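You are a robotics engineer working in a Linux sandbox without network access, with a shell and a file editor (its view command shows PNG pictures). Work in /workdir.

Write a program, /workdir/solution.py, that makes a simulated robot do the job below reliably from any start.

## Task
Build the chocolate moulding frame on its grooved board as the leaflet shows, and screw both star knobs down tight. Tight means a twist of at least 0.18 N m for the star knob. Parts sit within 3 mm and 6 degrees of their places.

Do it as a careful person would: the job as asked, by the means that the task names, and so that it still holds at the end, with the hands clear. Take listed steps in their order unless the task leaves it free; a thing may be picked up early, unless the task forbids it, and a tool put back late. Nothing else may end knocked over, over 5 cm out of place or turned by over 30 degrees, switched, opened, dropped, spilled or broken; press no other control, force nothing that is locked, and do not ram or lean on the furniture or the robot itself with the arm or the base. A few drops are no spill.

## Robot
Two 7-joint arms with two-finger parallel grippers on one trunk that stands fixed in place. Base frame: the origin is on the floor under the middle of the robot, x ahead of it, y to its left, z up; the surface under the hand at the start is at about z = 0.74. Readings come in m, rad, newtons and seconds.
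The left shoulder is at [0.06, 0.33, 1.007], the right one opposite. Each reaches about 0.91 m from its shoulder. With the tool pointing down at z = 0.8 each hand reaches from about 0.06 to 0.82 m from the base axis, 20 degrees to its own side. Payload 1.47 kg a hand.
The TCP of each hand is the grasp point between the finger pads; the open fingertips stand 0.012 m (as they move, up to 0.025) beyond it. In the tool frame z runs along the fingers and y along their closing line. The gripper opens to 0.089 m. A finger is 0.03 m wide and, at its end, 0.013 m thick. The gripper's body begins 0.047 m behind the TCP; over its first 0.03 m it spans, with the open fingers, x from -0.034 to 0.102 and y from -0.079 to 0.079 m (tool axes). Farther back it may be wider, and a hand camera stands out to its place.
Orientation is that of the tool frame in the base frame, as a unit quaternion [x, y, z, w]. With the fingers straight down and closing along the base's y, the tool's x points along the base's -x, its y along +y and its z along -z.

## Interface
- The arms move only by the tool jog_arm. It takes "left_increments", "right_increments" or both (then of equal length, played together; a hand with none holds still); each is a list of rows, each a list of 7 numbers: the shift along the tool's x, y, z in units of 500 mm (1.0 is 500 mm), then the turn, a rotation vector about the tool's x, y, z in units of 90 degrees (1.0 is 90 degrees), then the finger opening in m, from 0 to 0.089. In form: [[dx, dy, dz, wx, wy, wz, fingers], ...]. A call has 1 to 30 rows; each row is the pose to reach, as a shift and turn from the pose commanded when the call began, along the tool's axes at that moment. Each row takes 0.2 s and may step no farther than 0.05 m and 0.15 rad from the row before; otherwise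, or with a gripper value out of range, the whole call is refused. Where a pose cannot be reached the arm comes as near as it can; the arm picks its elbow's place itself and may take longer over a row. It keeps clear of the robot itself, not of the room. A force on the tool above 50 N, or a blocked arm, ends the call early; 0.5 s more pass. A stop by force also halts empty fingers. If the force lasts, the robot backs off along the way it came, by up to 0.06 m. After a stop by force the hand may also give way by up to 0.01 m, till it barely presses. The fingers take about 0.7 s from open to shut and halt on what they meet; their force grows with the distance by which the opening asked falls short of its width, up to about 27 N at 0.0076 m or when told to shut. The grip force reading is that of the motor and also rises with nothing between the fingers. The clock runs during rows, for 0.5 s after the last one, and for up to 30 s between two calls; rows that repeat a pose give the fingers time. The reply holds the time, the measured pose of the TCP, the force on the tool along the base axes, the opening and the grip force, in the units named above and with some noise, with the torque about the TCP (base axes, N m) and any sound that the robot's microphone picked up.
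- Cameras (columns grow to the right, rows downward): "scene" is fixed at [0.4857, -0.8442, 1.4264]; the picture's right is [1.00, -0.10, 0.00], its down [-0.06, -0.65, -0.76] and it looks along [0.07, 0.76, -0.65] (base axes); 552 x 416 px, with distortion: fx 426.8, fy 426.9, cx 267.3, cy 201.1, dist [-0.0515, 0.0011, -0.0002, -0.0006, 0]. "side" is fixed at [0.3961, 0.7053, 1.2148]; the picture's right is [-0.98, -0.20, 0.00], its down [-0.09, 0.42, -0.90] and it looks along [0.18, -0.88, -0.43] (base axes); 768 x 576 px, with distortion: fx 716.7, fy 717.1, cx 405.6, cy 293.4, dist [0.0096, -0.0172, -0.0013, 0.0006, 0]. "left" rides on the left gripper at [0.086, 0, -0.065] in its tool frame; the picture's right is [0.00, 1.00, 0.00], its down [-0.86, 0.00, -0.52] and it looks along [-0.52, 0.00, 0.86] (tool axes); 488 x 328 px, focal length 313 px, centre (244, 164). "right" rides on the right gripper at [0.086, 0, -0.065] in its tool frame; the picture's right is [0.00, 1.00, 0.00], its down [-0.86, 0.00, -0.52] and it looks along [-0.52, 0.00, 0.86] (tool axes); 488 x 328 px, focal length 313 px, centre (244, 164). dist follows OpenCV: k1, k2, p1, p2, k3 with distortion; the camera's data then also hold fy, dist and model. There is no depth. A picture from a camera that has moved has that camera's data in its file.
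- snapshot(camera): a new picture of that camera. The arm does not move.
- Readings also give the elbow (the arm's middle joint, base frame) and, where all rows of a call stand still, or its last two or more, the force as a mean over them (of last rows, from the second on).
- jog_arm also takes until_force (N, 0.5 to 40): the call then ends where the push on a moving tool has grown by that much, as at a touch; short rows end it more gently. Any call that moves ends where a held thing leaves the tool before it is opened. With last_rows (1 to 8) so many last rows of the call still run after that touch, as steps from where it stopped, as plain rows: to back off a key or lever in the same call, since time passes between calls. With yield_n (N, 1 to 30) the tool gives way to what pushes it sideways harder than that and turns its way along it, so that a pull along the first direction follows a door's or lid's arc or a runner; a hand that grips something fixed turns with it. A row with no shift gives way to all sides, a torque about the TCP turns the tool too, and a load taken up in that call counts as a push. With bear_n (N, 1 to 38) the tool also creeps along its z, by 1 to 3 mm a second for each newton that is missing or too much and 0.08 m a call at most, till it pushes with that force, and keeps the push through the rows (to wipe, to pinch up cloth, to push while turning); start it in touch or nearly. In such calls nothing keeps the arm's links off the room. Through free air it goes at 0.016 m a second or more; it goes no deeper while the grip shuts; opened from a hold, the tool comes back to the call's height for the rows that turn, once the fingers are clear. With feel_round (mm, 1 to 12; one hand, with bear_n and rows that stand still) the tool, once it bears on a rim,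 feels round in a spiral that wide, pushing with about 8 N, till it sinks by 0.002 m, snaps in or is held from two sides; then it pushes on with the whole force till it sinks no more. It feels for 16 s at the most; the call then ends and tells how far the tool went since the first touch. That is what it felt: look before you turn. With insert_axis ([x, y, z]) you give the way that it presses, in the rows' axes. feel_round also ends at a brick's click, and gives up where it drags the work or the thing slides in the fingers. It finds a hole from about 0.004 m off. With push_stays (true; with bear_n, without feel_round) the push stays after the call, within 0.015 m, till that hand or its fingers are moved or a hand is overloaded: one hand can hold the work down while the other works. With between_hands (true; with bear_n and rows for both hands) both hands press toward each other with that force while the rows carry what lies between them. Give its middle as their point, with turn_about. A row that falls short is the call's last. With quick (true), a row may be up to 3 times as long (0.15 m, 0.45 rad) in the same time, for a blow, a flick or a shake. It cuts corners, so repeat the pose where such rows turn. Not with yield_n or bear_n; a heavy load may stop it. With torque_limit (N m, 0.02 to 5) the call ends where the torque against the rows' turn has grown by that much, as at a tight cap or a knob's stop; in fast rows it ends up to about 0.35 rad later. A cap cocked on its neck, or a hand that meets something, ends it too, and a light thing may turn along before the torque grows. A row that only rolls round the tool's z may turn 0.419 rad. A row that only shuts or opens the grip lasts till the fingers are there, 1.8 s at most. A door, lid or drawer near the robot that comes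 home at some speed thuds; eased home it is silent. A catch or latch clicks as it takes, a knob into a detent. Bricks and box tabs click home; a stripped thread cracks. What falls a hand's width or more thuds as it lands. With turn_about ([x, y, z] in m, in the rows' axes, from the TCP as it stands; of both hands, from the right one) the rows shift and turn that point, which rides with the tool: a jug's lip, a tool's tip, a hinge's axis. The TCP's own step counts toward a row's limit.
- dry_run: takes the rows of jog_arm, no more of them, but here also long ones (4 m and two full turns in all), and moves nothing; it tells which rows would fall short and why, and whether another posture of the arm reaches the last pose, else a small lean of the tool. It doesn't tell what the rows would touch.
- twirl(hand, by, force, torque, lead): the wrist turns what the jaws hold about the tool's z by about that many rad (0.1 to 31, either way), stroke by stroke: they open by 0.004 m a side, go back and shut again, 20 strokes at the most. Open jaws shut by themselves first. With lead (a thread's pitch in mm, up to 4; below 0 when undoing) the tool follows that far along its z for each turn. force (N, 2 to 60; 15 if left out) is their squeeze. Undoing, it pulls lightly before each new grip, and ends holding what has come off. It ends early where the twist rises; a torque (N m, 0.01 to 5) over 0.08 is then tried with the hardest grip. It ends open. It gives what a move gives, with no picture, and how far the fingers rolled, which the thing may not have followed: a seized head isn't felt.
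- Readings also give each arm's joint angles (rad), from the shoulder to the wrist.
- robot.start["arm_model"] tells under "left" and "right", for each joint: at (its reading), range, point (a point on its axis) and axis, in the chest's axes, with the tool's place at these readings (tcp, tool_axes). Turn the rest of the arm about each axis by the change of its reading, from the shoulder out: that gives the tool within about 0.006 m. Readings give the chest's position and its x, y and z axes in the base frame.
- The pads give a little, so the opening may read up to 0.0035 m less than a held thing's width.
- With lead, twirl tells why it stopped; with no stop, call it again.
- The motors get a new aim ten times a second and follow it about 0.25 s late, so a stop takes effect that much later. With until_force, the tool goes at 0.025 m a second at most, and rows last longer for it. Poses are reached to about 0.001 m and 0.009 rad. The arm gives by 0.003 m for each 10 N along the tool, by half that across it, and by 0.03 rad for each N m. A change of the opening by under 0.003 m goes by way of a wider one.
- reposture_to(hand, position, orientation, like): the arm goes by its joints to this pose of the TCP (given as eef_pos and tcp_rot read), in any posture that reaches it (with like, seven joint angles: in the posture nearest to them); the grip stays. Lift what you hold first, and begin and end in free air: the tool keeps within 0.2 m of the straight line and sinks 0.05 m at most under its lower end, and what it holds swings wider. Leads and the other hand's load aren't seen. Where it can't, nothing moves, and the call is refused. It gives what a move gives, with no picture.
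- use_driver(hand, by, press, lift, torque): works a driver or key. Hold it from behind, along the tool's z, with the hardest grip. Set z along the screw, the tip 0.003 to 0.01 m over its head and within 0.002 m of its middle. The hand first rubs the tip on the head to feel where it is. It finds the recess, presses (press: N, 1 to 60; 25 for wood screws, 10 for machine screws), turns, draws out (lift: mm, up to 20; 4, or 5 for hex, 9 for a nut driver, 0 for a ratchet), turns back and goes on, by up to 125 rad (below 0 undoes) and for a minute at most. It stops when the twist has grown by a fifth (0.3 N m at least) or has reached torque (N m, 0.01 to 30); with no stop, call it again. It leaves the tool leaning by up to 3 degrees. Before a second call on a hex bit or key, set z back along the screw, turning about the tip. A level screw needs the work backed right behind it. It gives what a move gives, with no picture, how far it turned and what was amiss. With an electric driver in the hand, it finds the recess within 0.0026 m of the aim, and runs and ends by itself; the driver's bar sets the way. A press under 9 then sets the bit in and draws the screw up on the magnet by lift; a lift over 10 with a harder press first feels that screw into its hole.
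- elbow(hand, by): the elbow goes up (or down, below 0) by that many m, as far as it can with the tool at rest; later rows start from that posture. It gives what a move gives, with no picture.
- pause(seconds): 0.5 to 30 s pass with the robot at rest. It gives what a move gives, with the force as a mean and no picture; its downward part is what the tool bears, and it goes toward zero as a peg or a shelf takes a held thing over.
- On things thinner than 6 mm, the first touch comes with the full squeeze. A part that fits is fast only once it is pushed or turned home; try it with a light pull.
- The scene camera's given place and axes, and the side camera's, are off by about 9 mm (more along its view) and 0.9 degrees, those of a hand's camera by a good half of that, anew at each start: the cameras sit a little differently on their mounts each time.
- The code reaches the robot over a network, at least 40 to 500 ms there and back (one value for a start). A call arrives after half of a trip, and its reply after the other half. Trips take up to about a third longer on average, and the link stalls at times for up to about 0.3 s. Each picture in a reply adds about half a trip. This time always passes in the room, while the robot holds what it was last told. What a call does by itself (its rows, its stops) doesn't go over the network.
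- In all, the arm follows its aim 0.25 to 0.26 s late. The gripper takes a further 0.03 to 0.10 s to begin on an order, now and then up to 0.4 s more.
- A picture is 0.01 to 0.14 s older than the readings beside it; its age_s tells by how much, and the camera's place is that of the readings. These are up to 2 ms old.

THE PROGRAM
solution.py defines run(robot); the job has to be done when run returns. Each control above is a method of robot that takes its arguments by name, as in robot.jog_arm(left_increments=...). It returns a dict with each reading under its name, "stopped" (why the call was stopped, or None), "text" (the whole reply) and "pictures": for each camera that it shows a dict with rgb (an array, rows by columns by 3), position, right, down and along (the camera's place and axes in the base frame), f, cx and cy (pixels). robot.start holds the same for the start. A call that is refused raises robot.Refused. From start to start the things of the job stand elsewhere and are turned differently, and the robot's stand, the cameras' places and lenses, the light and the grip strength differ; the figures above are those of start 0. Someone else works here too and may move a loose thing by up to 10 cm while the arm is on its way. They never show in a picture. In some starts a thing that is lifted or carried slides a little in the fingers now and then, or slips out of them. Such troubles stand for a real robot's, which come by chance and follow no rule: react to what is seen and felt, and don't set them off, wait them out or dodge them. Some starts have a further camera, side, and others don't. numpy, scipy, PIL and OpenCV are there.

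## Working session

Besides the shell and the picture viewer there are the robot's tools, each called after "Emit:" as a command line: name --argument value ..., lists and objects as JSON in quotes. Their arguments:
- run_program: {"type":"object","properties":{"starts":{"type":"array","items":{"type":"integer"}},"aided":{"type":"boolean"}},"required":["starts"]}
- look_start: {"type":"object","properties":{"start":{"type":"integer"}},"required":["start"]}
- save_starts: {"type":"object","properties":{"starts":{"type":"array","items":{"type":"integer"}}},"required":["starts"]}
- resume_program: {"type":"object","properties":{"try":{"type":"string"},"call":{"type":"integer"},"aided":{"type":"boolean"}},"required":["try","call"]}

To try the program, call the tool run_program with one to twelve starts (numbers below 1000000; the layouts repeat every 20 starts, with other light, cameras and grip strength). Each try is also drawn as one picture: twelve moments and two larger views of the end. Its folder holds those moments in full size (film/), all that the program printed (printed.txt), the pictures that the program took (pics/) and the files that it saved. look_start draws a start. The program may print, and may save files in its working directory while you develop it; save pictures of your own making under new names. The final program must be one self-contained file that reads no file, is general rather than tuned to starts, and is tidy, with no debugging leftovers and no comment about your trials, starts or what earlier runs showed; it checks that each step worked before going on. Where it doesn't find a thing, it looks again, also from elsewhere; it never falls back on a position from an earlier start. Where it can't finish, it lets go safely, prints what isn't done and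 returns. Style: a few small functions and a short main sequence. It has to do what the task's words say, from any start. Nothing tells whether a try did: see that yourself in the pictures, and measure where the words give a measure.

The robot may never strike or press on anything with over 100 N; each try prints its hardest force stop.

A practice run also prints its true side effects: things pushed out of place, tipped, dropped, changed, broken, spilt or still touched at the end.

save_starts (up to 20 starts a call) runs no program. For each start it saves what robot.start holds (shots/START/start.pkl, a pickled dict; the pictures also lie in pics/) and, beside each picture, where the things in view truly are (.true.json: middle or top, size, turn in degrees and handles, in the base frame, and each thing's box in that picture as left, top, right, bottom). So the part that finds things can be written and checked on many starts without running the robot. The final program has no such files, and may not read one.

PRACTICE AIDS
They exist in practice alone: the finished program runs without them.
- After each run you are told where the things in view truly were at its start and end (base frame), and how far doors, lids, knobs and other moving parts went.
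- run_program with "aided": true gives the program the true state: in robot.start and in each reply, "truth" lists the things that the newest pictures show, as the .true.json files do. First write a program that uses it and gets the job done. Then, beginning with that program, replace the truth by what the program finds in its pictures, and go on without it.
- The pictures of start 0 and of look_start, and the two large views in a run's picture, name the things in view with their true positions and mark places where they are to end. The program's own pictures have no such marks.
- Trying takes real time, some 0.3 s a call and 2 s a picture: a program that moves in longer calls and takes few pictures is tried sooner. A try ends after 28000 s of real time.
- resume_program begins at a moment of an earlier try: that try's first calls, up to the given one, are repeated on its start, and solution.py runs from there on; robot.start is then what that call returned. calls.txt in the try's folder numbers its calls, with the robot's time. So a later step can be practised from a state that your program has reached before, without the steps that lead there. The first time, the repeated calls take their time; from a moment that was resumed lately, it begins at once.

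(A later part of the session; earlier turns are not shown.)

```bash
cd /workdir; wc -l src/*.py dev/log.py; cat src/a_motion.py src/b_shapes.py
```

```text
  192 src/a_motion.py
  170 src/b_shapes.py
  285 src/c_vision.py
  161 src/d_bench.py
   98 src/e_grips.py
  197 src/f_main.py
   87 dev/log.py
 1190 total
"""Builds the chocolate moulding frame: slats, rails, clamp bars and star knobs, in the leaflet's order."""
import copy
from collections import namedtuple
from itertools import product

import cv2
import numpy as np
from scipy.spatial.transform import Rotation

UP = np.array([0.0, 0.0, 1.0])
TABLE = 0.74
TRAVEL_HEIGHT = 0.88
OPEN = 0.089


class Mishap(Exception):
    """A step went wrong; after a new look the job can go on."""


class Stuck(Exception):
    """The job cannot be finished."""


# ---------------------------------------------------------------- poses

def pose(position=(0, 0, 0), turn=(0, 0, 0)):
    """A 4 x 4 pose from a position and a rotation vector."""
    result = np.eye(4)
    result[:3, :3] = cv2.Rodrigues(np.array(turn, float))[0]
    result[:3, 3] = position
    return result


def inv(frame):
    return np.linalg.inv(frame)


def apply(frame, points):
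    return np.asarray(points) @ frame[:3, :3].T + frame[:3, 3]


def turn_of(frame):
    return Rotation.from_matrix(frame[:3, :3]).as_rotvec()


def unit(vectors):
    return vectors / np.maximum(np.linalg.norm(vectors, axis=-1, keepdims=True), 1e-9)


def distance(a, b):
    return np.linalg.norm(a[:3, 3] - b[:3, 3])


def raised(frame, height):
    return pose(UP * height) @ frame


def aloft(tcp):
    return raised(tcp, max(TRAVEL_HEIGHT - tcp[2, 3], 0))


FINGERS_DOWN = pose(turn=(0, np.pi, 0))
CAMERA = pose((0.086, 0, -0.065), (0, -0.543, 0)) @ pose(turn=(0, 0, np.pi / 2))


def tool_pose(position, yaw, swing=(0, 0, 0)):
    """Fingers down, turned by yaw about the vertical and then tipped by swing."""
    return pose(position, swing) @ pose(turn=UP * yaw) @ FINGERS_DOWN


def viewpoint(target, span, yaw, pitch):
    """The tool pose whose camera sees target from span away, pitch off the vertical."""
    tcp = pose(turn=UP * yaw) @ pose(turn=(0, 0.543 - pitch, 0)) @ FINGERS_DOWN
    camera = tcp @ CAMERA
    tcp[:3, 3] = np.asarray(target) - span * camera[:3, 2] - camera[:3, 3]
    return tcp


# ---------------------------------------------------------------- arms

class Arm:
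    """One arm with its gripper and camera. held is the thing in its fingers, in the tool frame."""

    def __init__(self, robot, side):
        self.robot, self.side = robot, side
        self.sign = 1 if side == "left" else -1
        self.shoulder = np.array([0.06, 0.33 * self.sign, 1.007])
        self.home = tool_pose((0.36, 0.45 * self.sign, 1.05), 2.4 * self.sign)
        self.mount, self.tints = np.eye(4), []
        self.opening, self.held = OPEN, None
        self.read(robot.start)

    def read(self, reply):
        self.tcp = pose(reply[self.side + "_eef_pos"],
                        Rotation.from_quat(reply[self.side + "_tcp_rot"]).as_rotvec())
        self.gap = reply[self.side + "_finger_gap"]
        return reply

    def heading(self, tcp):
        offset = tcp[:3, 3] - self.shoulder
        return np.arctan2(offset[1], offset[0])

    def angles(self, tcp):
        """Yaw, counted within the wrist's range, and swing of a tool pose."""
        swing = unit(np.cross(-UP, tcp[:3, 2])) * np.arccos(np.clip(-tcp[2, 2], -1, 1))
        twist = turn_of(pose(turn=-swing) @ tcp @ FINGERS_DOWN)[2] - self.heading(tcp)
        return self.heading(tcp) + twist % (2 * np.pi * self.sign), swing

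    def stretch(self, tcp):
        """The least distance from shoulder to wrist that a tool pose needs."""
        offset = tcp[:3, 3] - 0.247 * tcp[:3, 2] - self.shoulder
        along = offset @ tcp[:3, 2]
        return np.hypot(along, np.linalg.norm(offset - along * tcp[:3, 2]) - 0.076)

    def reaches(self, tcp):
        wrist = apply(tcp, (0, 0, -0.247))
        return (max(self.stretch(tcp), self.stretch(aloft(tcp))) < 0.643 and wrist[0] > 0.19
                and 0.45 < abs(self.angles(tcp)[0] - self.heading(tcp)) < 5.8)

    def unfold(self):
        """Go home by the joints, to the posture with the elbow up and room in the wrist."""
        like = [-self.sign * self.heading(self.home), 0.3, 0.0, 1.9, 0.0, 1.2, -1.1]
        try:
            self.read(self.robot.reposture_to(
                hand=self.side, position=self.home[:3, 3].tolist(), like=[float(angle) for angle in like],
                orientation=Rotation.from_matrix(self.home[:3, :3]).as_quat().tolist()))
        except self.robot.Refused:
            self.travel(self.home)

    def play(self, poses, **options):
        """One call through the given tool poses; False if it was stopped."""
        steps = [inv(self.tcp) @ tcp for tcp in poses]
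        rows = [[*map(float, step[:3, 3] / 0.5), *map(float, turn_of(step) / (np.pi / 2)), float(self.opening)]
                for step in steps]
        reply = self.read(self.robot.jog_arm(**{self.side + "_increments": rows}, **options))
        if self.held and self.gap < 0.004:
            name, self.held = self.held.kind.name, None
            raise Mishap(f"the {name} slipped out of the fingers")
        return not reply["stopped"]

    def move(self, goal, step=0.04, **options):
        """Go straight toward a tool pose; False if something stopped the hand."""
        yaw, swing = self.angles(goal)
        for _ in range(4):
            start, (yaw0, swing0) = self.tcp[:3, 3], self.angles(self.tcp)
            turn = abs(yaw - yaw0) + np.linalg.norm(swing - swing0)
            count = int(max(distance(self.tcp, goal) / step, turn / 0.135)) + 1
            path = [tool_pose(start + t * (goal[:3, 3] - start), yaw0 + t * (yaw - yaw0), swing0 + t * (swing - swing0))
                    for t in np.linspace(0, 1, count + 1)[1:23]]
            if not self.play(path + path[-1:], **options):
                return False
            if count <= 22:
                break
        return True

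    def off(self, goal):
        """How far the tool is from a pose: shift in the base frame, and angle."""
        return goal[:3, 3] - self.tcp[:3, 3], np.linalg.norm(turn_of(inv(self.tcp) @ goal))

    def travel(self, goal):
        """Go to a tool pose, if it is far by way of a height that clears all that lies on the table."""
        shift, angle = self.off(goal)
        far = np.linalg.norm(shift[:2]) > 0.02 or angle > 0.1
        for tcp in [aloft(self.tcp), aloft(goal)] * int(far) + [goal]:
            shift, angle = self.off(tcp)
            if np.linalg.norm(shift) > 0.005 or angle > 0.02:
                guard = {"until_force": 8} if tcp[2, 3] < TRAVEL_HEIGHT - 0.01 else {}
                if not self.move(tcp, **guard):
                    raise Mishap(f"the {self.side} hand met something on its way")

    def settle(self, goal):
        """Travel to a tool pose and trim the hand, or the middle of what it holds, onto it."""
        self.travel(goal)
        middle = pose(self.held.frame[:3, 3]) if self.held else np.eye(4)
        for _ in range(4):
            error = inv(self.tcp @ middle) @ goal @ middle
            if np.linalg.norm(error[:3, 3] * (1, 1, 0.3)) < 0.0007 and np.linalg.norm(turn_of(error)) < 0.008:
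                break
            trim = middle @ pose(0.6 * error[:3, 3], 0.6 * turn_of(error)) @ inv(middle)
            if np.linalg.norm(trim[:3, 3]) > 0.01 or np.linalg.norm(turn_of(trim)) > 0.05:
                raise Mishap(f"the {self.side} arm fell short")
            self.play([self.tcp @ trim] * 2)

    def grip(self, opening):
        self.opening = opening
        self.play([self.tcp] * 4)

    def release(self):
        """Open just wide enough to be free of what is held, and rise."""
        self.held = None
        self.grip(min(self.gap + 0.009, OPEN))
        self.move(raised(self.tcp, 0.045), step=0.008)


# ---------------------------------------------------------------- shapes of the parts

BOARD_TOP = TABLE + 0.028
PITCH, RAIL_OFFSET, STUD = 0.054, 0.068, 0.1315


def span(size, middle=0.0):
    return middle - size / 2, middle + size / 2


def block(x, y, z):
    """Corners of a box from its three ranges."""
    return np.array([(a, b, c) for a in x for b in y for c in z], float)


def rectangle(x, y, z):
    return np.array([(x[0], y[0], z), (x[1], y[0], z), (x[1], y[1], z), (x[0], y[1], z)])


def ring(radius, z, count=24):
    angle = np.arange(count) * 2 * np.pi / count
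    return np.c_[radius * np.cos(angle), radius * np.sin(angle), np.full(count, z)]


def line(a, b, spacing=0.003):
    """Points between two corners, each with the line's direction."""
    count = max(int(np.linalg.norm(b - a) / spacing), 1)
    return np.array([(a + (b - a) * (k + 0.5) / count, unit(b - a)) for k in range(count)])


def loop(corners, spacing=0.003):
    return np.vstack([line(a, b, spacing) for a, b in zip(corners, np.roll(corners, -1, axis=0))])


def jutting_edges(boxes, spacings):
    """Points on the convex edges of a union of boxes, spaced by the edge's axis."""
    rows = np.vstack([line(box[i], box[i + bit], spacing) for box in boxes
                      for bit, spacing in zip((4, 2, 1), spacings) for i in range(8) if not i & bit])
    around = rows[:, :1] + 1e-4 * block((-1, 1), (-1, 1), (-1, 1))
    inside = np.any([((around > b[0]) & (around < b[7])).all(2) for b in boxes], axis=0)
    return rows[inside.sum(1) <= 2]


class Kind:
    """A sort of part: x runs along it, y across it, z points up once it is in its place.

    Convex pieces make up its body and edges may form its outline. Marks are lines on its top
    with a darker side to their left. The fingers take it depth deep, at one of the offsets from
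    its middle (best first), where it is less high by its lips. Each of its turns leaves it the same.
    """

    def __init__(self, name, colour, size, pieces, edges, marks=(), depth=0.0, offsets=(0.0,), lips=0.0, turns=2):
        self.name, self.colour, self.size, self.pieces = name, colour, np.array(size), pieces
        self.edges, self.marks = edges, np.reshape(marks, (-1, 2, 3))
        self.depth, self.offsets, self.lips = depth, offsets, lips
        self.turns = [pose(turn=UP * 2 * np.pi * k / turns) for k in range(turns)]
        self.slack = np.array([0.02, 0.02, 0.01, 0.1, 0.008 / size[0], 0.02 / size[0]])


def face_rim(x, y, z):
    """Marks round a top face, close together across the part."""
    corners = rectangle(x, y, z)[::-1]
    return np.vstack([line(corners[k], corners[k - 3], 0.001 if k % 2 else 0.004) for k in range(4)])


def notched(name, colour, size, notches, cut, **more):
    """A bar with notches (middle, width) cut into its top, or from below if cut is negative."""
    length, thickness, height = size
    stops = [-length / 2, *[x for middle, width in notches for x in span(width, middle)], length / 2]
    rim = np.sign(cut) * height / 2
    levels = sorted((-rim, rim - cut)), sorted((rim - cut, rim))
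    boxes = [block(x, span(thickness), z) for k, x in enumerate(zip(stops, stops[1:]))
             for z in levels[:2 - k % 2]]
    return Kind(name, colour, size, boxes, jutting_edges(boxes, (0.004, 0.0015, 0.002)), **more)


def slat(name, colour, thickness):
    notches = [(-RAIL_OFFSET, 0.0152), (0, 0.0092), (RAIL_OFFSET, 0.0152)]
    stops = [-0.088, *[x for middle, width in notches for x in span(width + 0.0018, middle)], 0.088]
    marks = np.vstack([face_rim(x, span(thickness), 0.015) for x in np.reshape(stops, (-1, 2))])
    return notched(name, colour, (0.176, thickness, 0.030), notches, 0.0137, marks=marks,
                   depth=0.018, offsets=(0.03, -0.03, 0.055, -0.055))


def rail(name, colour, length, thickness):
    notches = [(k * PITCH, 0.0152 if abs(k) == 2 else 0.0092) for k in range(-2, 3)]
    marks = face_rim(span(length), span(thickness), 0.013)
    return notched(name, colour, (length, thickness, 0.026), notches, -0.0137, marks=marks,
                   depth=0.014, offsets=(0.08, 0.027, -0.027, -0.08))


def grooved_board():
    """The board's frame lies in its top face."""
    x, y = span(0.316), span(0.2)
    rims = [rectangle(span(0.018 if abs(k) == 2 else 0.012, k * PITCH), span(0.1796), 0)
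            for k in range(-2, 3)]
    body = [block(x, y, (-0.0235, 0))]
    return Kind("board", "board", (0.316, 0.2, 0.0), body, jutting_edges(body, [0.004] * 3),
                np.vstack([loop(r, 0.006) for r in rims + [rectangle(x, y, 0)[::-1]]]))


def star_knob():
    radius = 0.0162 + 0.0017 * np.cos(np.arange(48) * np.pi / 4)
    low, high, hub = ring(radius, 0.0, 48), ring(radius, 0.011, 48), ring(0.009, -0.012)
    lobes = [np.vstack([np.roll(rim, 4 - 8 * k, axis=0)[:9] for rim in (low, high)]
                       + [[(0, 0, 0), (0, 0, 0.012)]]) for k in range(6)]
    return Kind("star knob", "black", (0.036, 0.031, 0.024), lobes + [np.vstack([hub, ring(0.009, 0)])],
                np.vstack([loop(low), loop(high), loop(hub)]), depth=0.012, turns=6)


BOARD = grooved_board()
CROSS_SLAT, END_SLAT = slat("cross slat", "pale", 0.008), slat("end slat", "dark", 0.014)
DIVIDING_RAIL = rail("dividing rail", "pale", 0.246, 0.008)
SIDE_RAIL = rail("side rail", "dark", 0.292, 0.014)
CLAMP_BAR = notched("clamp bar", "metal", (0.172, 0.024, 0.020), [(0, 0.154)], -0.008, lips=0.008,
                    marks=loop(ring(0.005, 0.010), 0.001), depth=0.010, offsets=(0.0, 0.03, -0.03, 0.055, -0.055))
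KNOB = star_knob()
STUDS = [np.vstack([ring(0.004, z, 8) for z in np.arange(0, 0.05, 0.004)]) + (x, 0, 0) for x in span(2 * STUD)]

# A seat: its step in the leaflet, its x, y, z and yaw on the board, and how far its part sinks into it.
Seat = namedtuple("Seat", "step kind place drop")
SEATS = [*[Seat(2, END_SLAT if abs(k) == 2 else CROSS_SLAT, (k * PITCH, 0, 0.011, np.pi / 2), 0.004)
           for k in range(-2, 3)],
         *[Seat(3, SIDE_RAIL if k else DIVIDING_RAIL, (0, k * RAIL_OFFSET, 0.013, 0), 0.026) for k in (1, 0, -1)],
         *[Seat(4, CLAMP_BAR, (k * STUD, 0, 0.028, np.pi / 2), 0.022) for k in (1, -1)],
         *[Seat(5, KNOB, (k * STUD, 0, 0.050, 0), 0.010) for k in (1, -1)]]


class Thing:
    def __init__(self, kind, frame):
        self.kind, self.frame, self.score = kind, frame, 0.0

    def solids(self):
        return [apply(self.frame, piece) for piece in self.kind.pieces]

    def lowest(self):
        return np.vstack(self.solids())[:, 2].min()

    def highest(self):
        return np.vstack(self.solids())[:, 2].max()

    def moved(self, frame):
        return Thing(self.kind, frame @ self.frame)

    def upright(self):
        return self.frame[2, 2] > 0.8

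    def coloured(self):
        """What shows the thing's own colour: upright metal faces only mirror their surroundings."""
        if self.kind.colour != "metal":
            return self.solids()
        axis = np.argmax(abs(self.frame[2, :3]))
        heights = [piece[:, axis] * self.frame[2, axis] for piece in self.kind.pieces]
        return [solid[h > h.mean()] for solid, h in zip(self.solids(), heights)]


def fingertip(gap):
    """How far the fingertips stand beyond the TCP."""
    return float(np.interp(gap, (0.03, 0.05, 0.07, OPEN), (0.025, 0.0232, 0.019, 0.0125)))


def fingers(gap):
    """The two fingers in the tool frame."""
    tip, inner = fingertip(gap), gap / 2
    finger = np.vstack([block(span(0.030), (inner, inner + 0.008), (tip,)),
                        block(span(0.032), (inner, inner + 0.014), (tip - 0.012,)),
                        block(span(0.034), (inner, inner + 0.028), (-0.045,))])
    return [finger, finger * (1, -1, 1)]
```

```bash
cd /workdir; cat src/c_vision.py
```

```text
# ---------------------------------------------------------------- pictures

def ramp(values, zero, one):
    return np.clip((values - zero) / (one - zero), 0, 1)


def sample(image, pixels):
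    pixels = np.clip(pixels, -9, 9999).astype(np.float32)
    return cv2.remap(image, pixels[..., 0], pixels[..., 1], cv2.INTER_LINEAR)


def colour_maps(rgb, arm):
    """How well each pixel fits each material; the blue table gives the white balance."""
    logs = np.log(rgb + 2)
    ratios, light = logs[..., :2] - logs[..., 1:], rgb.mean(2)
    blue = (ratios.sum(2) < -0.3) & (light > 40)
    if blue.mean() > 0.15:
        arm.tints.append(np.median(ratios[blue], axis=0) - (-0.35, -0.23))
    tint = np.median(arm.tints, axis=0) if arm.tints else (0, 0)
    unbleached = ramp(light, 255, 170)
    red, yellow = (ratios[..., k] - float(tint[k]) * unbleached for k in range(2))
    warmth, hue = red + yellow, red - 0.7 * yellow
    pale = ramp(yellow, 0.09, 0.17) * ramp(hue, -0.05, -0.09)
    return {"table": ramp(warmth, -0.3, -0.45) * ramp(light, 10, 25),
            "wood": ramp(warmth, 0.15, 0.3),
            "board": ramp(warmth, 0.35, 0.5) * ramp(hue, -0.11, -0.07) * ramp(hue, 0.14, 0.08),
            "pale": pale,
            "dark": ramp(warmth, 0.3, 0.45) * ramp(hue, 0.06, 0.12) * ramp(hue, 0.55, 0.4),
            "metal": ramp(abs(warmth + 0.06), 0.3, 0.18) * ramp(light, 90, 130) * (1 - pale),
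            "black": np.maximum(ramp(abs(warmth), 0.38, 0.25) * ramp(light, 120, 90), ramp(light, 38, 26))}


class View:
    """A hand camera's picture with the place that it was taken from."""

    def __init__(self, arm, picture, scale=1.0):
        self.arm, self.focal = arm, picture["f"] * scale
        self.centre = np.array([picture["cx"], picture["cy"]]) * scale - 0.5
        self.nominal = arm.tcp @ CAMERA
        self.nominal[:3, :3] = np.transpose([picture["right"], picture["down"], picture["along"]])
        rgb = cv2.resize(picture["rgb"].astype(np.float32), None, fx=scale, fy=scale, interpolation=cv2.INTER_AREA)
        self.rgb = cv2.GaussianBlur(rgb, (0, 0), 0.7)
        self.colours = colour_maps(self.rgb, arm)
        self.sight = np.pad(np.ones(np.subtract(self.rgb.shape[:2], 6), np.float32), 3)
        self.sight = self.without([apply(arm.tcp, finger) for finger in fingers(arm.gap)]).sight

    @property
    def camera(self):
        return self.nominal @ self.arm.mount

    def project(self, points):
        camera = self.camera
        local = (points - camera[:3, 3]) @ camera[:3, :3]
        return local[..., :2] / np.maximum(local[..., 2:], 0.005) * self.focal + self.centre

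    def paint(self, solids, zoom=1):
        """The mask of convex solids, zoom times as fine as the picture."""
        mask = np.zeros(np.multiply(self.sight.shape, zoom), np.uint8)
        for solid in solids:
            corners = np.floor((self.project(solid) + 0.5) * zoom).astype(np.int32)
            cv2.fillConvexPoly(mask, cv2.convexHull(corners), 1)
        return mask

    def without(self, solids):
        """The same view, blind where these solids stand."""
        view = copy.copy(self)
        view.sight = self.sight * cv2.erode(1 - self.paint(solids), np.ones((5, 5)))
        return view


# ---------------------------------------------------------------- fitting shapes to pictures

MOUNT_SLACK = np.array([0.006, 0.006, 0.008, 0.01, 0.01, 0.01])
FREE = np.array([0.02, 0.02, 0.01, 0.1, 0.05, 0.1])
FLAT = np.array([0.02, 0.02, 0.002, 0.002, 0.002, 0.1])


def visible_lines(thing, view):
    """Points of the outline and marks in sight: model rows, pixels, outward normals, outline flags."""
    kind = thing.kind
    facing = (inv(thing.frame) @ view.camera)[2, 3] > kind.size[2] / 2
    rows = np.vstack([kind.edges, kind.marks]) if facing else kind.edges
    pixels = view.project(apply(thing.frame, rows[:, 0]))
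    tangents = unit(view.project(apply(thing.frame, rows[:, 0] + 1e-4 * rows[:, 1])) - pixels)
    normals = tangents[:, ::-1] * (1, -1)
    across = pixels[:, None] + normals[:, None] * np.array([[-2.0], [-0.5], [0.5], [2.0]])
    inside = sample(view.paint(thing.coloured(), 4), across * 4 + 1.5)
    before, after = inside[:, :2].sum(1), inside[:, 2:].sum(1)
    outline = np.arange(len(rows)) < len(kind.edges)
    keep = np.where(outline, (before + after == 2) & (before != after), before + after == 4)
    keep &= sample(view.sight, across).min(1) > 0.9
    normals[outline & (before < after)] *= -1
    return rows[keep], pixels[keep], normals[keep], outline[keep]


def find_edges(thing, view, reach):
    """For each model point in sight, the edge that the picture shows within reach pixels of it."""
    rows, pixels, normals, outline = visible_lines(thing, view)
    if not len(rows):
        return rows, pixels, normals, outline
    steps = np.arange(-reach - 2, reach + 2.1, 0.5)
    paths = pixels[:, None] + normals[:, None] * steps[:, None]
    rgb, own = sample(view.rgb, paths), sample(view.colours[thing.kind.colour], paths)
    drop = (rgb[:, 2:-6] - rgb[:, 6:-2]) * sample(view.sight, paths)[:, 4:-4, None]
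    change = np.linalg.norm(drop, axis=2)
    fitting = own[:, :-8] * np.where(outline[:, None], 1 - own[:, 8:], drop.sum(2) > 0)
    peaks = (change >= cv2.dilate(change, np.ones((1, 5)))) & (change > 7)
    strength = peaks * fitting * np.sqrt(change / 12)
    best = np.argmax(strength * (1 - 0.4 * abs(steps[4:-4]) / reach), axis=1)
    return rows, pixels + normals * steps[best + 4, None], normals, strength[np.arange(len(rows)), best] > 0.3


def misfit(thing, views, edges):
    return np.concatenate([((view.project(apply(thing.frame, rows[:, 0])) - pixels) * normals).sum(1)
                           for view, (rows, pixels, normals, _) in zip(views, edges)])


def confirmed(pairs, tolerance=1.6):
    """For pairs of thing and view: the share of lines, upright or level in the picture, found in their places."""
    hits, upright = [], []
    for thing, view in pairs:
        edge = find_edges(thing, view, int(tolerance) + 1)
        hits.append(edge[3] & (abs(misfit(thing, [view], [edge])) < tolerance))
        upright.append(abs(edge[2][:, 0]) > 0.7)
    hits, upright = np.concatenate(hits), np.concatenate(upright)
    return np.sqrt(np.prod([(hits[group].sum() + 1) / (group.sum() + 2) for group in (upright, ~upright)]))


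def agreement(thing, views):
    """From 0 to 1: how much of the thing's outline the pictures confirm, on each of its sides."""
    edges = [find_edges(thing, view, 2) for view in views]
    rows, _, normals, found = map(np.concatenate, zip(*edges))
    hits = found & (abs(misfit(thing, views, edges)) < 1.6)
    axes = np.vstack([np.diff(view.project(apply(thing.frame, edge[0][:, :1] + [(0, 0, 0), (1e-4, 0, 0)])), axis=1)[:, 0]
                      for view, edge in zip(views, edges)])
    left = axes[:, 0] * normals[:, 1] > axes[:, 1] * normals[:, 0]
    lengthwise, end = abs(rows[:, 1, 0]) > 0.7, thing.kind.size[0] / 2 - 0.006
    sides = (lengthwise & left, lengthwise & ~left,
             ~lengthwise & (rows[:, 0, 0] > end), ~lengthwise & (rows[:, 0, 0] < -end))
    worst = min((hits[side].sum() + 1) / (side.sum() + 2) for side in sides)
    return np.sqrt(worst * hits.sum() / (len(hits) + 5))


def align(thing, views, slack, reaches=(12, 8, 5, 3, 2), arms=()):
    """Move the thing onto its edges in the pictures, and with it the given arms' camera mounts.

    slack tells how far it may be off, along and about its own axes. Gives the agreement.
    """
    start = thing.frame
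    slack = np.concatenate([slack] + [MOUNT_SLACK] * len(arms))
    values = np.concatenate([np.zeros(6)] + [np.r_[arm.mount[:3, 3], turn_of(arm.mount)] for arm in arms])

    def errors_at(values):
        thing.frame = start @ pose(values[:3], values[3:6])
        for arm, mount in zip(arms, values[6:].reshape(-1, 6)):
            arm.mount = pose(mount[:3], mount[3:])
        return misfit(thing, views, edges)

    for reach in reaches:
        edges = [find_edges(thing, view, reach) for view in views]
        found = np.concatenate([edge[3] for edge in edges])
        errors = errors_at(values)
        slopes = np.transpose([errors_at(values + 1e-5 * nudge) - errors for nudge in np.eye(len(values))]) / 1e-5
        change = np.zeros(len(values))
        for scale in np.geomspace(reach, max(reach / 4, 1), 8):
            weighted = slopes.T * found / (2 + 2 * ((errors + slopes @ change) / scale) ** 2) ** 2
            change = -np.linalg.solve(weighted @ slopes + np.diag(slack ** -2.0),
                                      weighted @ errors + values / slack ** 2)
        values = values + change
        errors_at(values)
    thing.score = agreement(thing, views)
    return thing.score


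# ---------------------------------------------------------------- finding things

CELL = 0.003
GRID = np.stack(np.meshgrid(np.arange(0.12, 1.0, CELL), np.arange(-0.8, 0.7, CELL), [0.0]), -1)[:, :, 0]


def plan_map(views, colour, height):
    """The share of the views that show a colour at each cell of a level plane; steep views count most."""
    total, weights = 0, 1e-4
    plane = np.array([[CELL, 0, GRID[0, 0, 0]], [0, CELL, GRID[0, 0, 1]], [0, 0, height], [0, 0, 1]])
    for view in views:
        lens = np.array([[view.focal, 0, view.centre[0]], [0, view.focal, view.centre[1]], [0, 0, 1]])
        seen = cv2.warpPerspective(cv2.merge([view.colours[colour], view.sight]), lens @ inv(view.camera)[:3] @ plane,
                                   GRID.shape[1::-1], flags=cv2.WARP_INVERSE_MAP | cv2.INTER_LINEAR)
        x, y, z = view.camera[:3, 3] - UP * height
        weight = seen[..., 1] / (1 + ((GRID[:1, :, 0] - x) ** 2 + (GRID[:, :1, 1] - y) ** 2) / z ** 2) ** 3
        total, weights = total + weight * seen[..., 0], weights + weight
    return np.float32(total / weights)


def table_top(views):
    """The cells that lie on the table."""
    blue = cv2.erode(np.uint8(plan_map(views, "table", TABLE) > 0.8), np.ones((5, 5)))
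    top = np.zeros_like(blue)
    if blue.any():
        cv2.fillConvexPoly(top, cv2.convexHull(cv2.findNonZero(blue)), 1)
    return cv2.dilate(top, np.ones((11, 11))) > 0


def footprint(kind):
    """Points with weights that reward a kind's colour on its top and punish the same colour round it."""
    length, width = kind.size[0] / 2, max(kind.size[1] / 2 - 0.005, 0.001)
    along, across = np.linspace(-1, 1, 16) * (length - 0.006), np.array([-width, 0, width])
    beside = max(kind.size[1:]) / 2 + 0.016
    groups = (block(along, across, [0]), block(along, (-beside, beside), [0]),
              block(np.outer((-1, 1), length + np.array([0.008, 0.014, 0.02])).ravel(), across, [0]))
    return np.vstack(groups), np.concatenate([np.full(len(g), w / len(g)) for g, w in zip(groups, (1, -0.7, -0.7))])


def candidates(kind, colour, views, heights, region):
    """Rough poses where the pictures show a colour in the kind's shape, best first."""
    points, weights = footprint(kind)
    fits = [np.zeros((1, 5))]
    for height in heights:
        seen = plan_map(views, colour, height)
        cells = np.argwhere((cv2.dilate(seen, np.ones((3, 3))) > 0.6) & region)
        cells = cells[::len(cells) // 6000 + 1]
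        for yaw in np.arange(0, np.pi, max(0.014 / kind.size[0], 0.05)) if len(cells) else ():
            offsets = apply(pose(turn=UP * yaw), points)[:, :2] / CELL
            fit = sample(seen, cells[:, None, ::-1] + offsets) @ weights
            places = GRID[tuple(cells.T)] + UP * height
            fits.append(np.c_[fit, places, np.full(len(fit), yaw)][fit > 0.4])
    fits = np.vstack(fits)[1:]
    for _ in range(8):
        if not len(fits):
            break
        best = fits[np.argmax(fits[:, 0])]
        frame = pose(best[1:4], UP * best[4])
        offset = abs(apply(inv(frame), fits[:, 1:4]))
        fits = fits[(offset[:, 0] > kind.size[0] / 2 + 0.01) | (offset[:, 1] > kind.size[1] / 2 + 0.014)]
        yield frame


def postures(kind):
    """The ways in which a kind can lie, as turns of its frame."""
    if kind is not KNOB:
        return [pose(turn=(k * np.pi / 2, 0, 0)) for k in (0, 1, -1, 2)]
    flat = [pose(turn=(roll, 0, 0)) @ pose(turn=UP * k * np.pi / 9) for roll in (0, np.pi) for k in range(3)]
    return flat + [pose(turn=UP * k * np.pi / 3) @ pose(turn=(1.3, 0, 0)) for k in range(6)]


def plausibility(thing):
    """Things don't sink into the table, mostly rest on it and mostly stand upright."""
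    gap = thing.lowest() - TABLE
    return np.interp(gap, (-0.012, -0.004, 0.004, 0.008), (0, 1, 1, 0.92)) * (1 if thing.upright() else 0.92)


def identify(kind, frame, views):
    """The best fit of a kind near a rough pose, whichever way up it lies."""
    def worth(view):
        offset = view.camera[:3, 3] - frame[:3, 3]
        seen = sample(view.sight, view.project(apply(frame, kind.edges[None, ::5, 0]))).mean()
        return seen * unit(offset)[2] ** 2 / np.linalg.norm(offset)

    views = sorted(views, key=worth)[-3:]
    things = [Thing(kind, frame @ turn) for turn in postures(kind)]
    for thing in things:
        thing.frame = raised(thing.frame, max(TABLE - thing.lowest(), 0))
        thing.score = align(thing, views, kind.slack) * plausibility(thing)
    return max(things, key=lambda thing: thing.score)


def same_place(a, b):
    offset = abs(apply(inv(a.frame), b.frame[:3, 3]))
    parallel = abs(a.frame[:3, 0] @ b.frame[:3, 0]) > 0.95 or a.kind is KNOB
    return (a.kind.colour == b.kind.colour and parallel
            and offset[0] < a.kind.size[0] / 2 and np.hypot(*offset[1:]) < max(a.kind.size[1], 0.011))


def detect(kinds, views):
    """All things of these kinds that the pictures show, best fit first."""
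    heights, region = TABLE + np.array([0.012, 0.026, 0.045, 0.065]), table_top(views)
    fits = [identify(kind, frame, views) for kind in kinds
            for frame in candidates(kind, kind.colour, views, heights, region)]
    things = []
    for thing in sorted(fits, key=lambda thing: -thing.score):
        if thing.score > 0.3 and not any(same_place(other, thing) or same_place(thing, other) for other in things):
            things.append(thing)
    return things
```

```bash
cd /workdir; cat src/d_bench.py src/e_grips.py
```

```text
# ---------------------------------------------------------------- keeping track of the table

SURE = 0.55
NEAR = np.array([0.002, 0.002, 0.001, 0.005, 0.005, 0.015])


def photo(arm, scale=1.0):
    return View(arm, arm.robot.snapshot(camera=arm.side)["pictures"][arm.side], scale)


def yaw_of(frame):
    return np.arctan2(frame[1, 0], frame[0, 0])


class Bench:
    """The arms and what they have seen: the board, its filled seats and the loose parts."""

    def __init__(self, robot):
        self.arms = [Arm(robot, side) for side in ("left", "right")]
        self.board, self.filled, self.loose = None, [], []
        self.overview, self.surveys = [], 0

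    def seated(self, seat):
        return Thing(seat.kind, self.board.frame @ pose(seat.place[:3], UP * seat.place[3]))

    def things(self):
        return [self.seated(seat) for seat in self.filled] + self.loose

    def others(self, thing):
        return [other for other in self.things() if not same_place(thing, other)]

    def on_board(self, thing):
        points = apply(inv(self.board.frame) @ thing.frame, thing.kind.edges[:, 0])
        return ((abs(points[:, :2]) < BOARD.size[:2] / 2).all(1) & (points[:, 2] > 0)).any()

    def obstacles(self, thing):
        """Points on all that a hand at this thing could meet."""
        top = block(np.linspace(*span(0.316), 40), np.linspace(*span(0.2), 26), [0])
        return np.vstack([apply(self.board.frame, np.vstack([top, *STUDS]))]
                         + [apply(other.frame, other.kind.edges[:, 0]) for other in self.others(thing)])

    def unhidden(self, thing, views):
        """The views, blind wherever something else may hide the thing."""
        solids = [solid for other in self.others(thing) if other.highest() > thing.highest() - 0.004
                  for solid in other.solids()]
        return [view.without(solids) for view in views]

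    def use(self, arm):
        """Send the other arm out of this one's way."""
        for other in self.arms:
            if other is not arm:
                other.travel(other.home)
        return arm

    def look(self, arm, tcp):
        self.use(arm).opening = OPEN
        arm.travel(tcp)
        return photo(arm)

    def around(self, thing):
        """Two close views of a thing, from both its sides as far as an arm gets there."""
        middle, away = thing.frame[:3, 3], 0.19 + 0.25 * thing.kind.size[0]
        arms = sorted(self.arms, key=lambda arm: np.linalg.norm(arm.shoulder - middle))
        for pitch, arm, side in product((0.4, 0.25, 0.55, 0.1, 0.7, -0.05, 0.85, -0.2), arms, (0, 1, 0.5, 1.5)):
            poses = [viewpoint(middle, away, yaw_of(thing.frame) + (side + 0.5) * np.pi, p) for p in (pitch - 0.7, pitch)]
            if all(map(arm.reaches, poses)) and (side % 1 == 0 or thing.kind is KNOB or pitch < 0):
                return [self.look(arm, tcp) for tcp in poses]
        raise Mishap(f"no camera gets near the {thing.kind.name}")

    def sweep(self):
        """Pictures of the whole table from above, from other places each time."""
        shift = 0.03 * np.sin(2.0 * self.surveys)
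        self.surveys += 1
        stops = ((0.42, 0.38), (0.58, 0.38), (0.74, 0.38), (0.74, 0.1), (0.58, 0.1), (0.42, 0.1))
        self.overview = [self.look(arm, viewpoint((x + shift, y * arm.sign + shift, TABLE), 0.42, np.pi, 0))
                         for arm in self.arms for x, y in stops]

    def calibrate(self, board):
        """Fit the board and the mounts of both cameras to views from all round it."""
        views = []
        for arm in self.arms[::-1]:
            for away, yaw, pitch in ((0.25, 4.0, 0.75), (0.27, 2.9, 0.45), (0.3, 1.57, 0.1), (0.26, 0.2, 0.7)):
                poses = [viewpoint(board.frame[:3, 3] + (0, arm.sign * shift, 0), away, yaw * arm.sign, pitch)
                         for shift in np.arange(0, 0.2, 0.02)]
                views += [self.look(arm, tcp) for tcp in list(filter(arm.reaches, poses))[:1]]
        for arm in self.arms:
            arm.mount = np.eye(4)
        align(board, views, FLAT, (24, 16, 10, 6, 4, 3, 2, 2), self.arms)

    def find_board(self):
        known = [self.board.frame] if self.board else []
        rough = list(candidates(BOARD, "wood", self.overview, [BOARD_TOP], table_top(self.overview)))
        boards = [Thing(BOARD, frame) for frame in known + rough[:3]]
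        if not boards:
            raise Mishap("the board is not in sight")
        board = max(boards, key=lambda board: align(board, self.overview, FLAT, (16, 10, 6, 4, 2)))
        ahead = self.board.frame[:3, 0] if self.board else (0, 1, 0)
        board.frame = max((board.frame @ turn for turn in BOARD.turns), key=lambda frame: frame[:3, 0] @ ahead)
        if not self.board:
            self.calibrate(board)
            if board.score < 0.7:
                raise Mishap("the board doesn't fit its pictures")
        self.board = board

    def survey(self):
        """Find everything anew, and make sure that the uppermost seated parts are still in place."""
        self.sweep()
        self.find_board()
        self.loose = []
        for seat in [seat for seat in self.filled if seat.step == self.filled[-1].step]:
            if not self.holds(seat):
                self.filled.remove(seat)
        seated = [solid for seat in self.filled for solid in self.seated(seat).solids()]
        wanted = [seat.kind for seat in SEATS if seat not in self.filled]
        found = detect(dict.fromkeys(wanted), [view.without(seated) for view in self.overview])
        self.loose = [thing for k, thing in enumerate(found)
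                      if sum(better.kind is thing.kind for better in found[:k]) < wanted.count(thing.kind)]

    def refit_board(self, views):
        board = Thing(BOARD, self.board.frame)
        if align(board, self.unhidden(board, views), NEAR, (6, 4, 2, 2)) > 0.4:
            self.board = board

    def sits(self, thing, seat):
        """Whether a fitted thing lies in a seat, well within what the job allows."""
        offset = inv(self.seated(seat).frame) @ thing.frame
        rise = offset[2, 3] + abs(offset[2, 0]) * thing.kind.size[0] / 2
        return (thing.kind is seat.kind and thing.score > 0.45 and offset[2, 2] > 0.995 and -0.004 < rise < 0.0028
                and np.linalg.norm(offset[:2, 3]) < 0.0028 and (seat.kind is KNOB or abs(offset[1, 0]) < 0.07))

    def unmoved(self, view):
        """Whether a picture shows the board and its parts where they were."""
        things = [self.board] + [self.seated(seat) for seat in self.filled]
        return confirmed([(thing, *self.unhidden(thing, [view])) for thing in things], 3) > 0.45

    def holds(self, seat):
        """Look whether a seat holds its part."""
        expected = self.seated(seat)
        views = self.around(expected)
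        self.refit_board([view.without(expected.solids()) for view in views])
        return self.sits(identify(seat.kind, self.seated(seat).frame, self.unhidden(expected, views)), seat)

    def inspect(self, part):
        """A close fit of a loose part, which takes its place in the list."""
        fit = identify(part.kind, part.frame, self.unhidden(part, self.around(part)))
        if fit.score < SURE:
            raise Mishap(f"the {part.kind.name} is not where it was seen")
        self.loose[self.loose.index(part)] = fit
        return fit

    def next_part(self, seat):
        """What lies astray on the board comes first, else the part nearest to the seat."""
        strays = [thing for thing in self.loose if self.on_board(thing)]
        if strays:
            return self.inspect(max(strays, key=Thing.highest))
        parts = [thing for thing in self.loose if thing.kind is seat.kind]
        if not parts:
            raise Mishap(f"no {seat.kind.name} is in sight")
        return self.inspect(min(parts, key=lambda thing: distance(thing.frame, self.seated(seat).frame)))


# ---------------------------------------------------------------- choosing grips

# hold is the tool's pose in the part's frame. The fingers may come at it leant, and right it as they shut.
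Grip = namedtuple("Grip", "arm hold leant width opening")
QUARTERS = [pose(turn=(k * np.pi / 2, 0, 0)) for k in range(4)]


def upper_side(frame):
    """The quarter turn about its length that points a part's frame most nearly up."""
    return max(QUARTERS, key=lambda turn: (frame @ turn)[2, 2])


def section(kind, side):
    """Width and height where the fingers take a part from this side."""
    return abs(side[:3, :3].T @ (kind.size - UP * kind.lips))[1:]


def hold_on(kind, side, offset, pitch=0.0, lean=0.0):
    """The tool in a part's frame: offset toward the camera's side, pitch raises that side."""
    height = section(kind, side)[1]
    depth = min(kind.depth, height - 0.002)
    pads = pose(UP * kind.lips / 2) @ side @ pose((-offset, 0, (height - depth) / 2), (lean, 0, 0))
    tips = pose(UP * (0.015 * abs(np.sin(pitch)) - depth / 2), (0, pitch, 0))
    return pads @ tips @ FINGERS_DOWN @ pose(-UP * fingertip(0))


def crowding(tcp, opening, points):
    """A cost that grows as the hand comes within 3 mm of the points."""
    x, y, z = apply(inv(tcp), points).T
    tip, inner = fingertip(opening), opening / 2
    hand = ((span(0.030), (inner, inner + 0.011), tip), (span(0.032), (inner, inner + 0.015), tip - 0.012),
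            (span(0.036), (inner, inner + 0.028), -0.012), ((-0.034, 0.11), (-1, 0.079), -0.047))
    room = min(np.max([back - x, x - front, near - abs(y), abs(y) - far, z - end], axis=0).min()
               for (back, front), (near, far), end in hand)
    return 1e5 * max(0.003 - room, 0) ** 2


def seat_pose(arm, hold, target, start):
    """The tool pose that brings a held part to its target with the least turn from start, if any."""
    poses = filter(arm.reaches, (target.frame @ turn @ hold for turn in target.kind.turns))
    return min(poses, key=lambda tcp: abs(arm.angles(tcp)[0] - arm.angles(start)[0]), default=None)


def choose_grip(bench, part, seat, chance):
    """The easiest grip that lifts the part and, where that can be, also serves to seat it."""
    kind, side, target = part.kind, upper_side(part.frame), bench.seated(seat)
    here, there, width = bench.obstacles(part), bench.obstacles(target), section(kind, side)[0]
    best = np.inf, None
    for lean, pitch, (rank, offset), turn, arm in product(
            (0, 0.16, -0.16, 0.3, -0.3, 0.44, -0.44), (0, 0.15, -0.15, 0.3, -0.3, 0.45, 0.6),
            enumerate(kind.offsets), kind.turns, bench.arms):
        cost = 0.15 * rank + abs(pitch) + 3 * abs(lean) + chance()
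        if cost > best[0] or (lean and abs(offset) > 0.03):
            continue
        hold, leant = (hold_on(kind, side @ turn, offset, pitch, angle) for angle in (0, lean))
        tcp = part.frame @ leant
        if not arm.reaches(tcp):
            continue
        cost += arm.stretch(tcp) + 3 * max((tcp @ CAMERA)[0, 3] - bench.board.frame[0, 3] - 0.22, 0)
        if not part.upright():
            cost += 9 * (offset < 0.02)
        elif kind is seat.kind:
            end = None if kind is KNOB and pitch else seat_pose(arm, hold, target, tcp)
            cost += 4 if end is None else min(0.2 * abs(arm.angles(end)[0] - arm.angles(tcp)[0])
                                              + crowding(end, width + 0.006, there), 4)
        for play in (0.013, 0.007):
            opening = width + play + kind.depth * abs(lean)
            total = cost - 30 * play + 0.4 + crowding(tcp, opening, here)
            if total < best[0]:
                best = total, Grip(arm, hold, leant, width, opening)
    if not best[1]:
        raise Stuck(f"the {kind.name} is out of reach")
    return best[1]


def free_spot(bench, arm):
    """A tool pose that sets the held part down on bare table, near the board."""
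    bare = np.uint8(plan_map(bench.overview, "table", TABLE) > 0.7)
    for thing in [bench.board] + bench.things():
        outline = (np.vstack(thing.solids()) - GRID[0, 0])[:, :2] / CELL
        cv2.fillConvexPoly(bare, cv2.convexHull(np.int32(outline)), 0)
    room = cv2.distanceTransform(bare, cv2.DIST_L2, 3) * CELL
    part = arm.held.moved(arm.tcp)
    side = upper_side(part.frame)
    spine = block(np.linspace(-0.5, 0.5, 12) * part.kind.size[0], [0], [0])
    for margin in (0.045, 0.03, 0.018):
        places = GRID[::3, ::3][room[::3, ::3] > margin]
        for place, turn in product(places[np.argsort(np.linalg.norm(places - bench.board.frame[:3, 3], axis=1))],
                                   (0, 0.4, -0.4, 0.8, -0.8, 1.2, -1.2, 1.57, -1.57)):
            level = pose(place, UP * (yaw_of(part.frame) + turn))
            if sample(room, (apply(level, spine) - GRID[0, 0])[None, :, :2] / CELL).min() > margin:
                rested = Thing(part.kind, level @ inv(side))
                tcp = raised(rested.frame, TABLE - rested.lowest()) @ inv(arm.held.frame)
                if arm.reaches(tcp):
                    return tcp
    raise Stuck(f"there is no room to put the {part.kind.name} down")
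```

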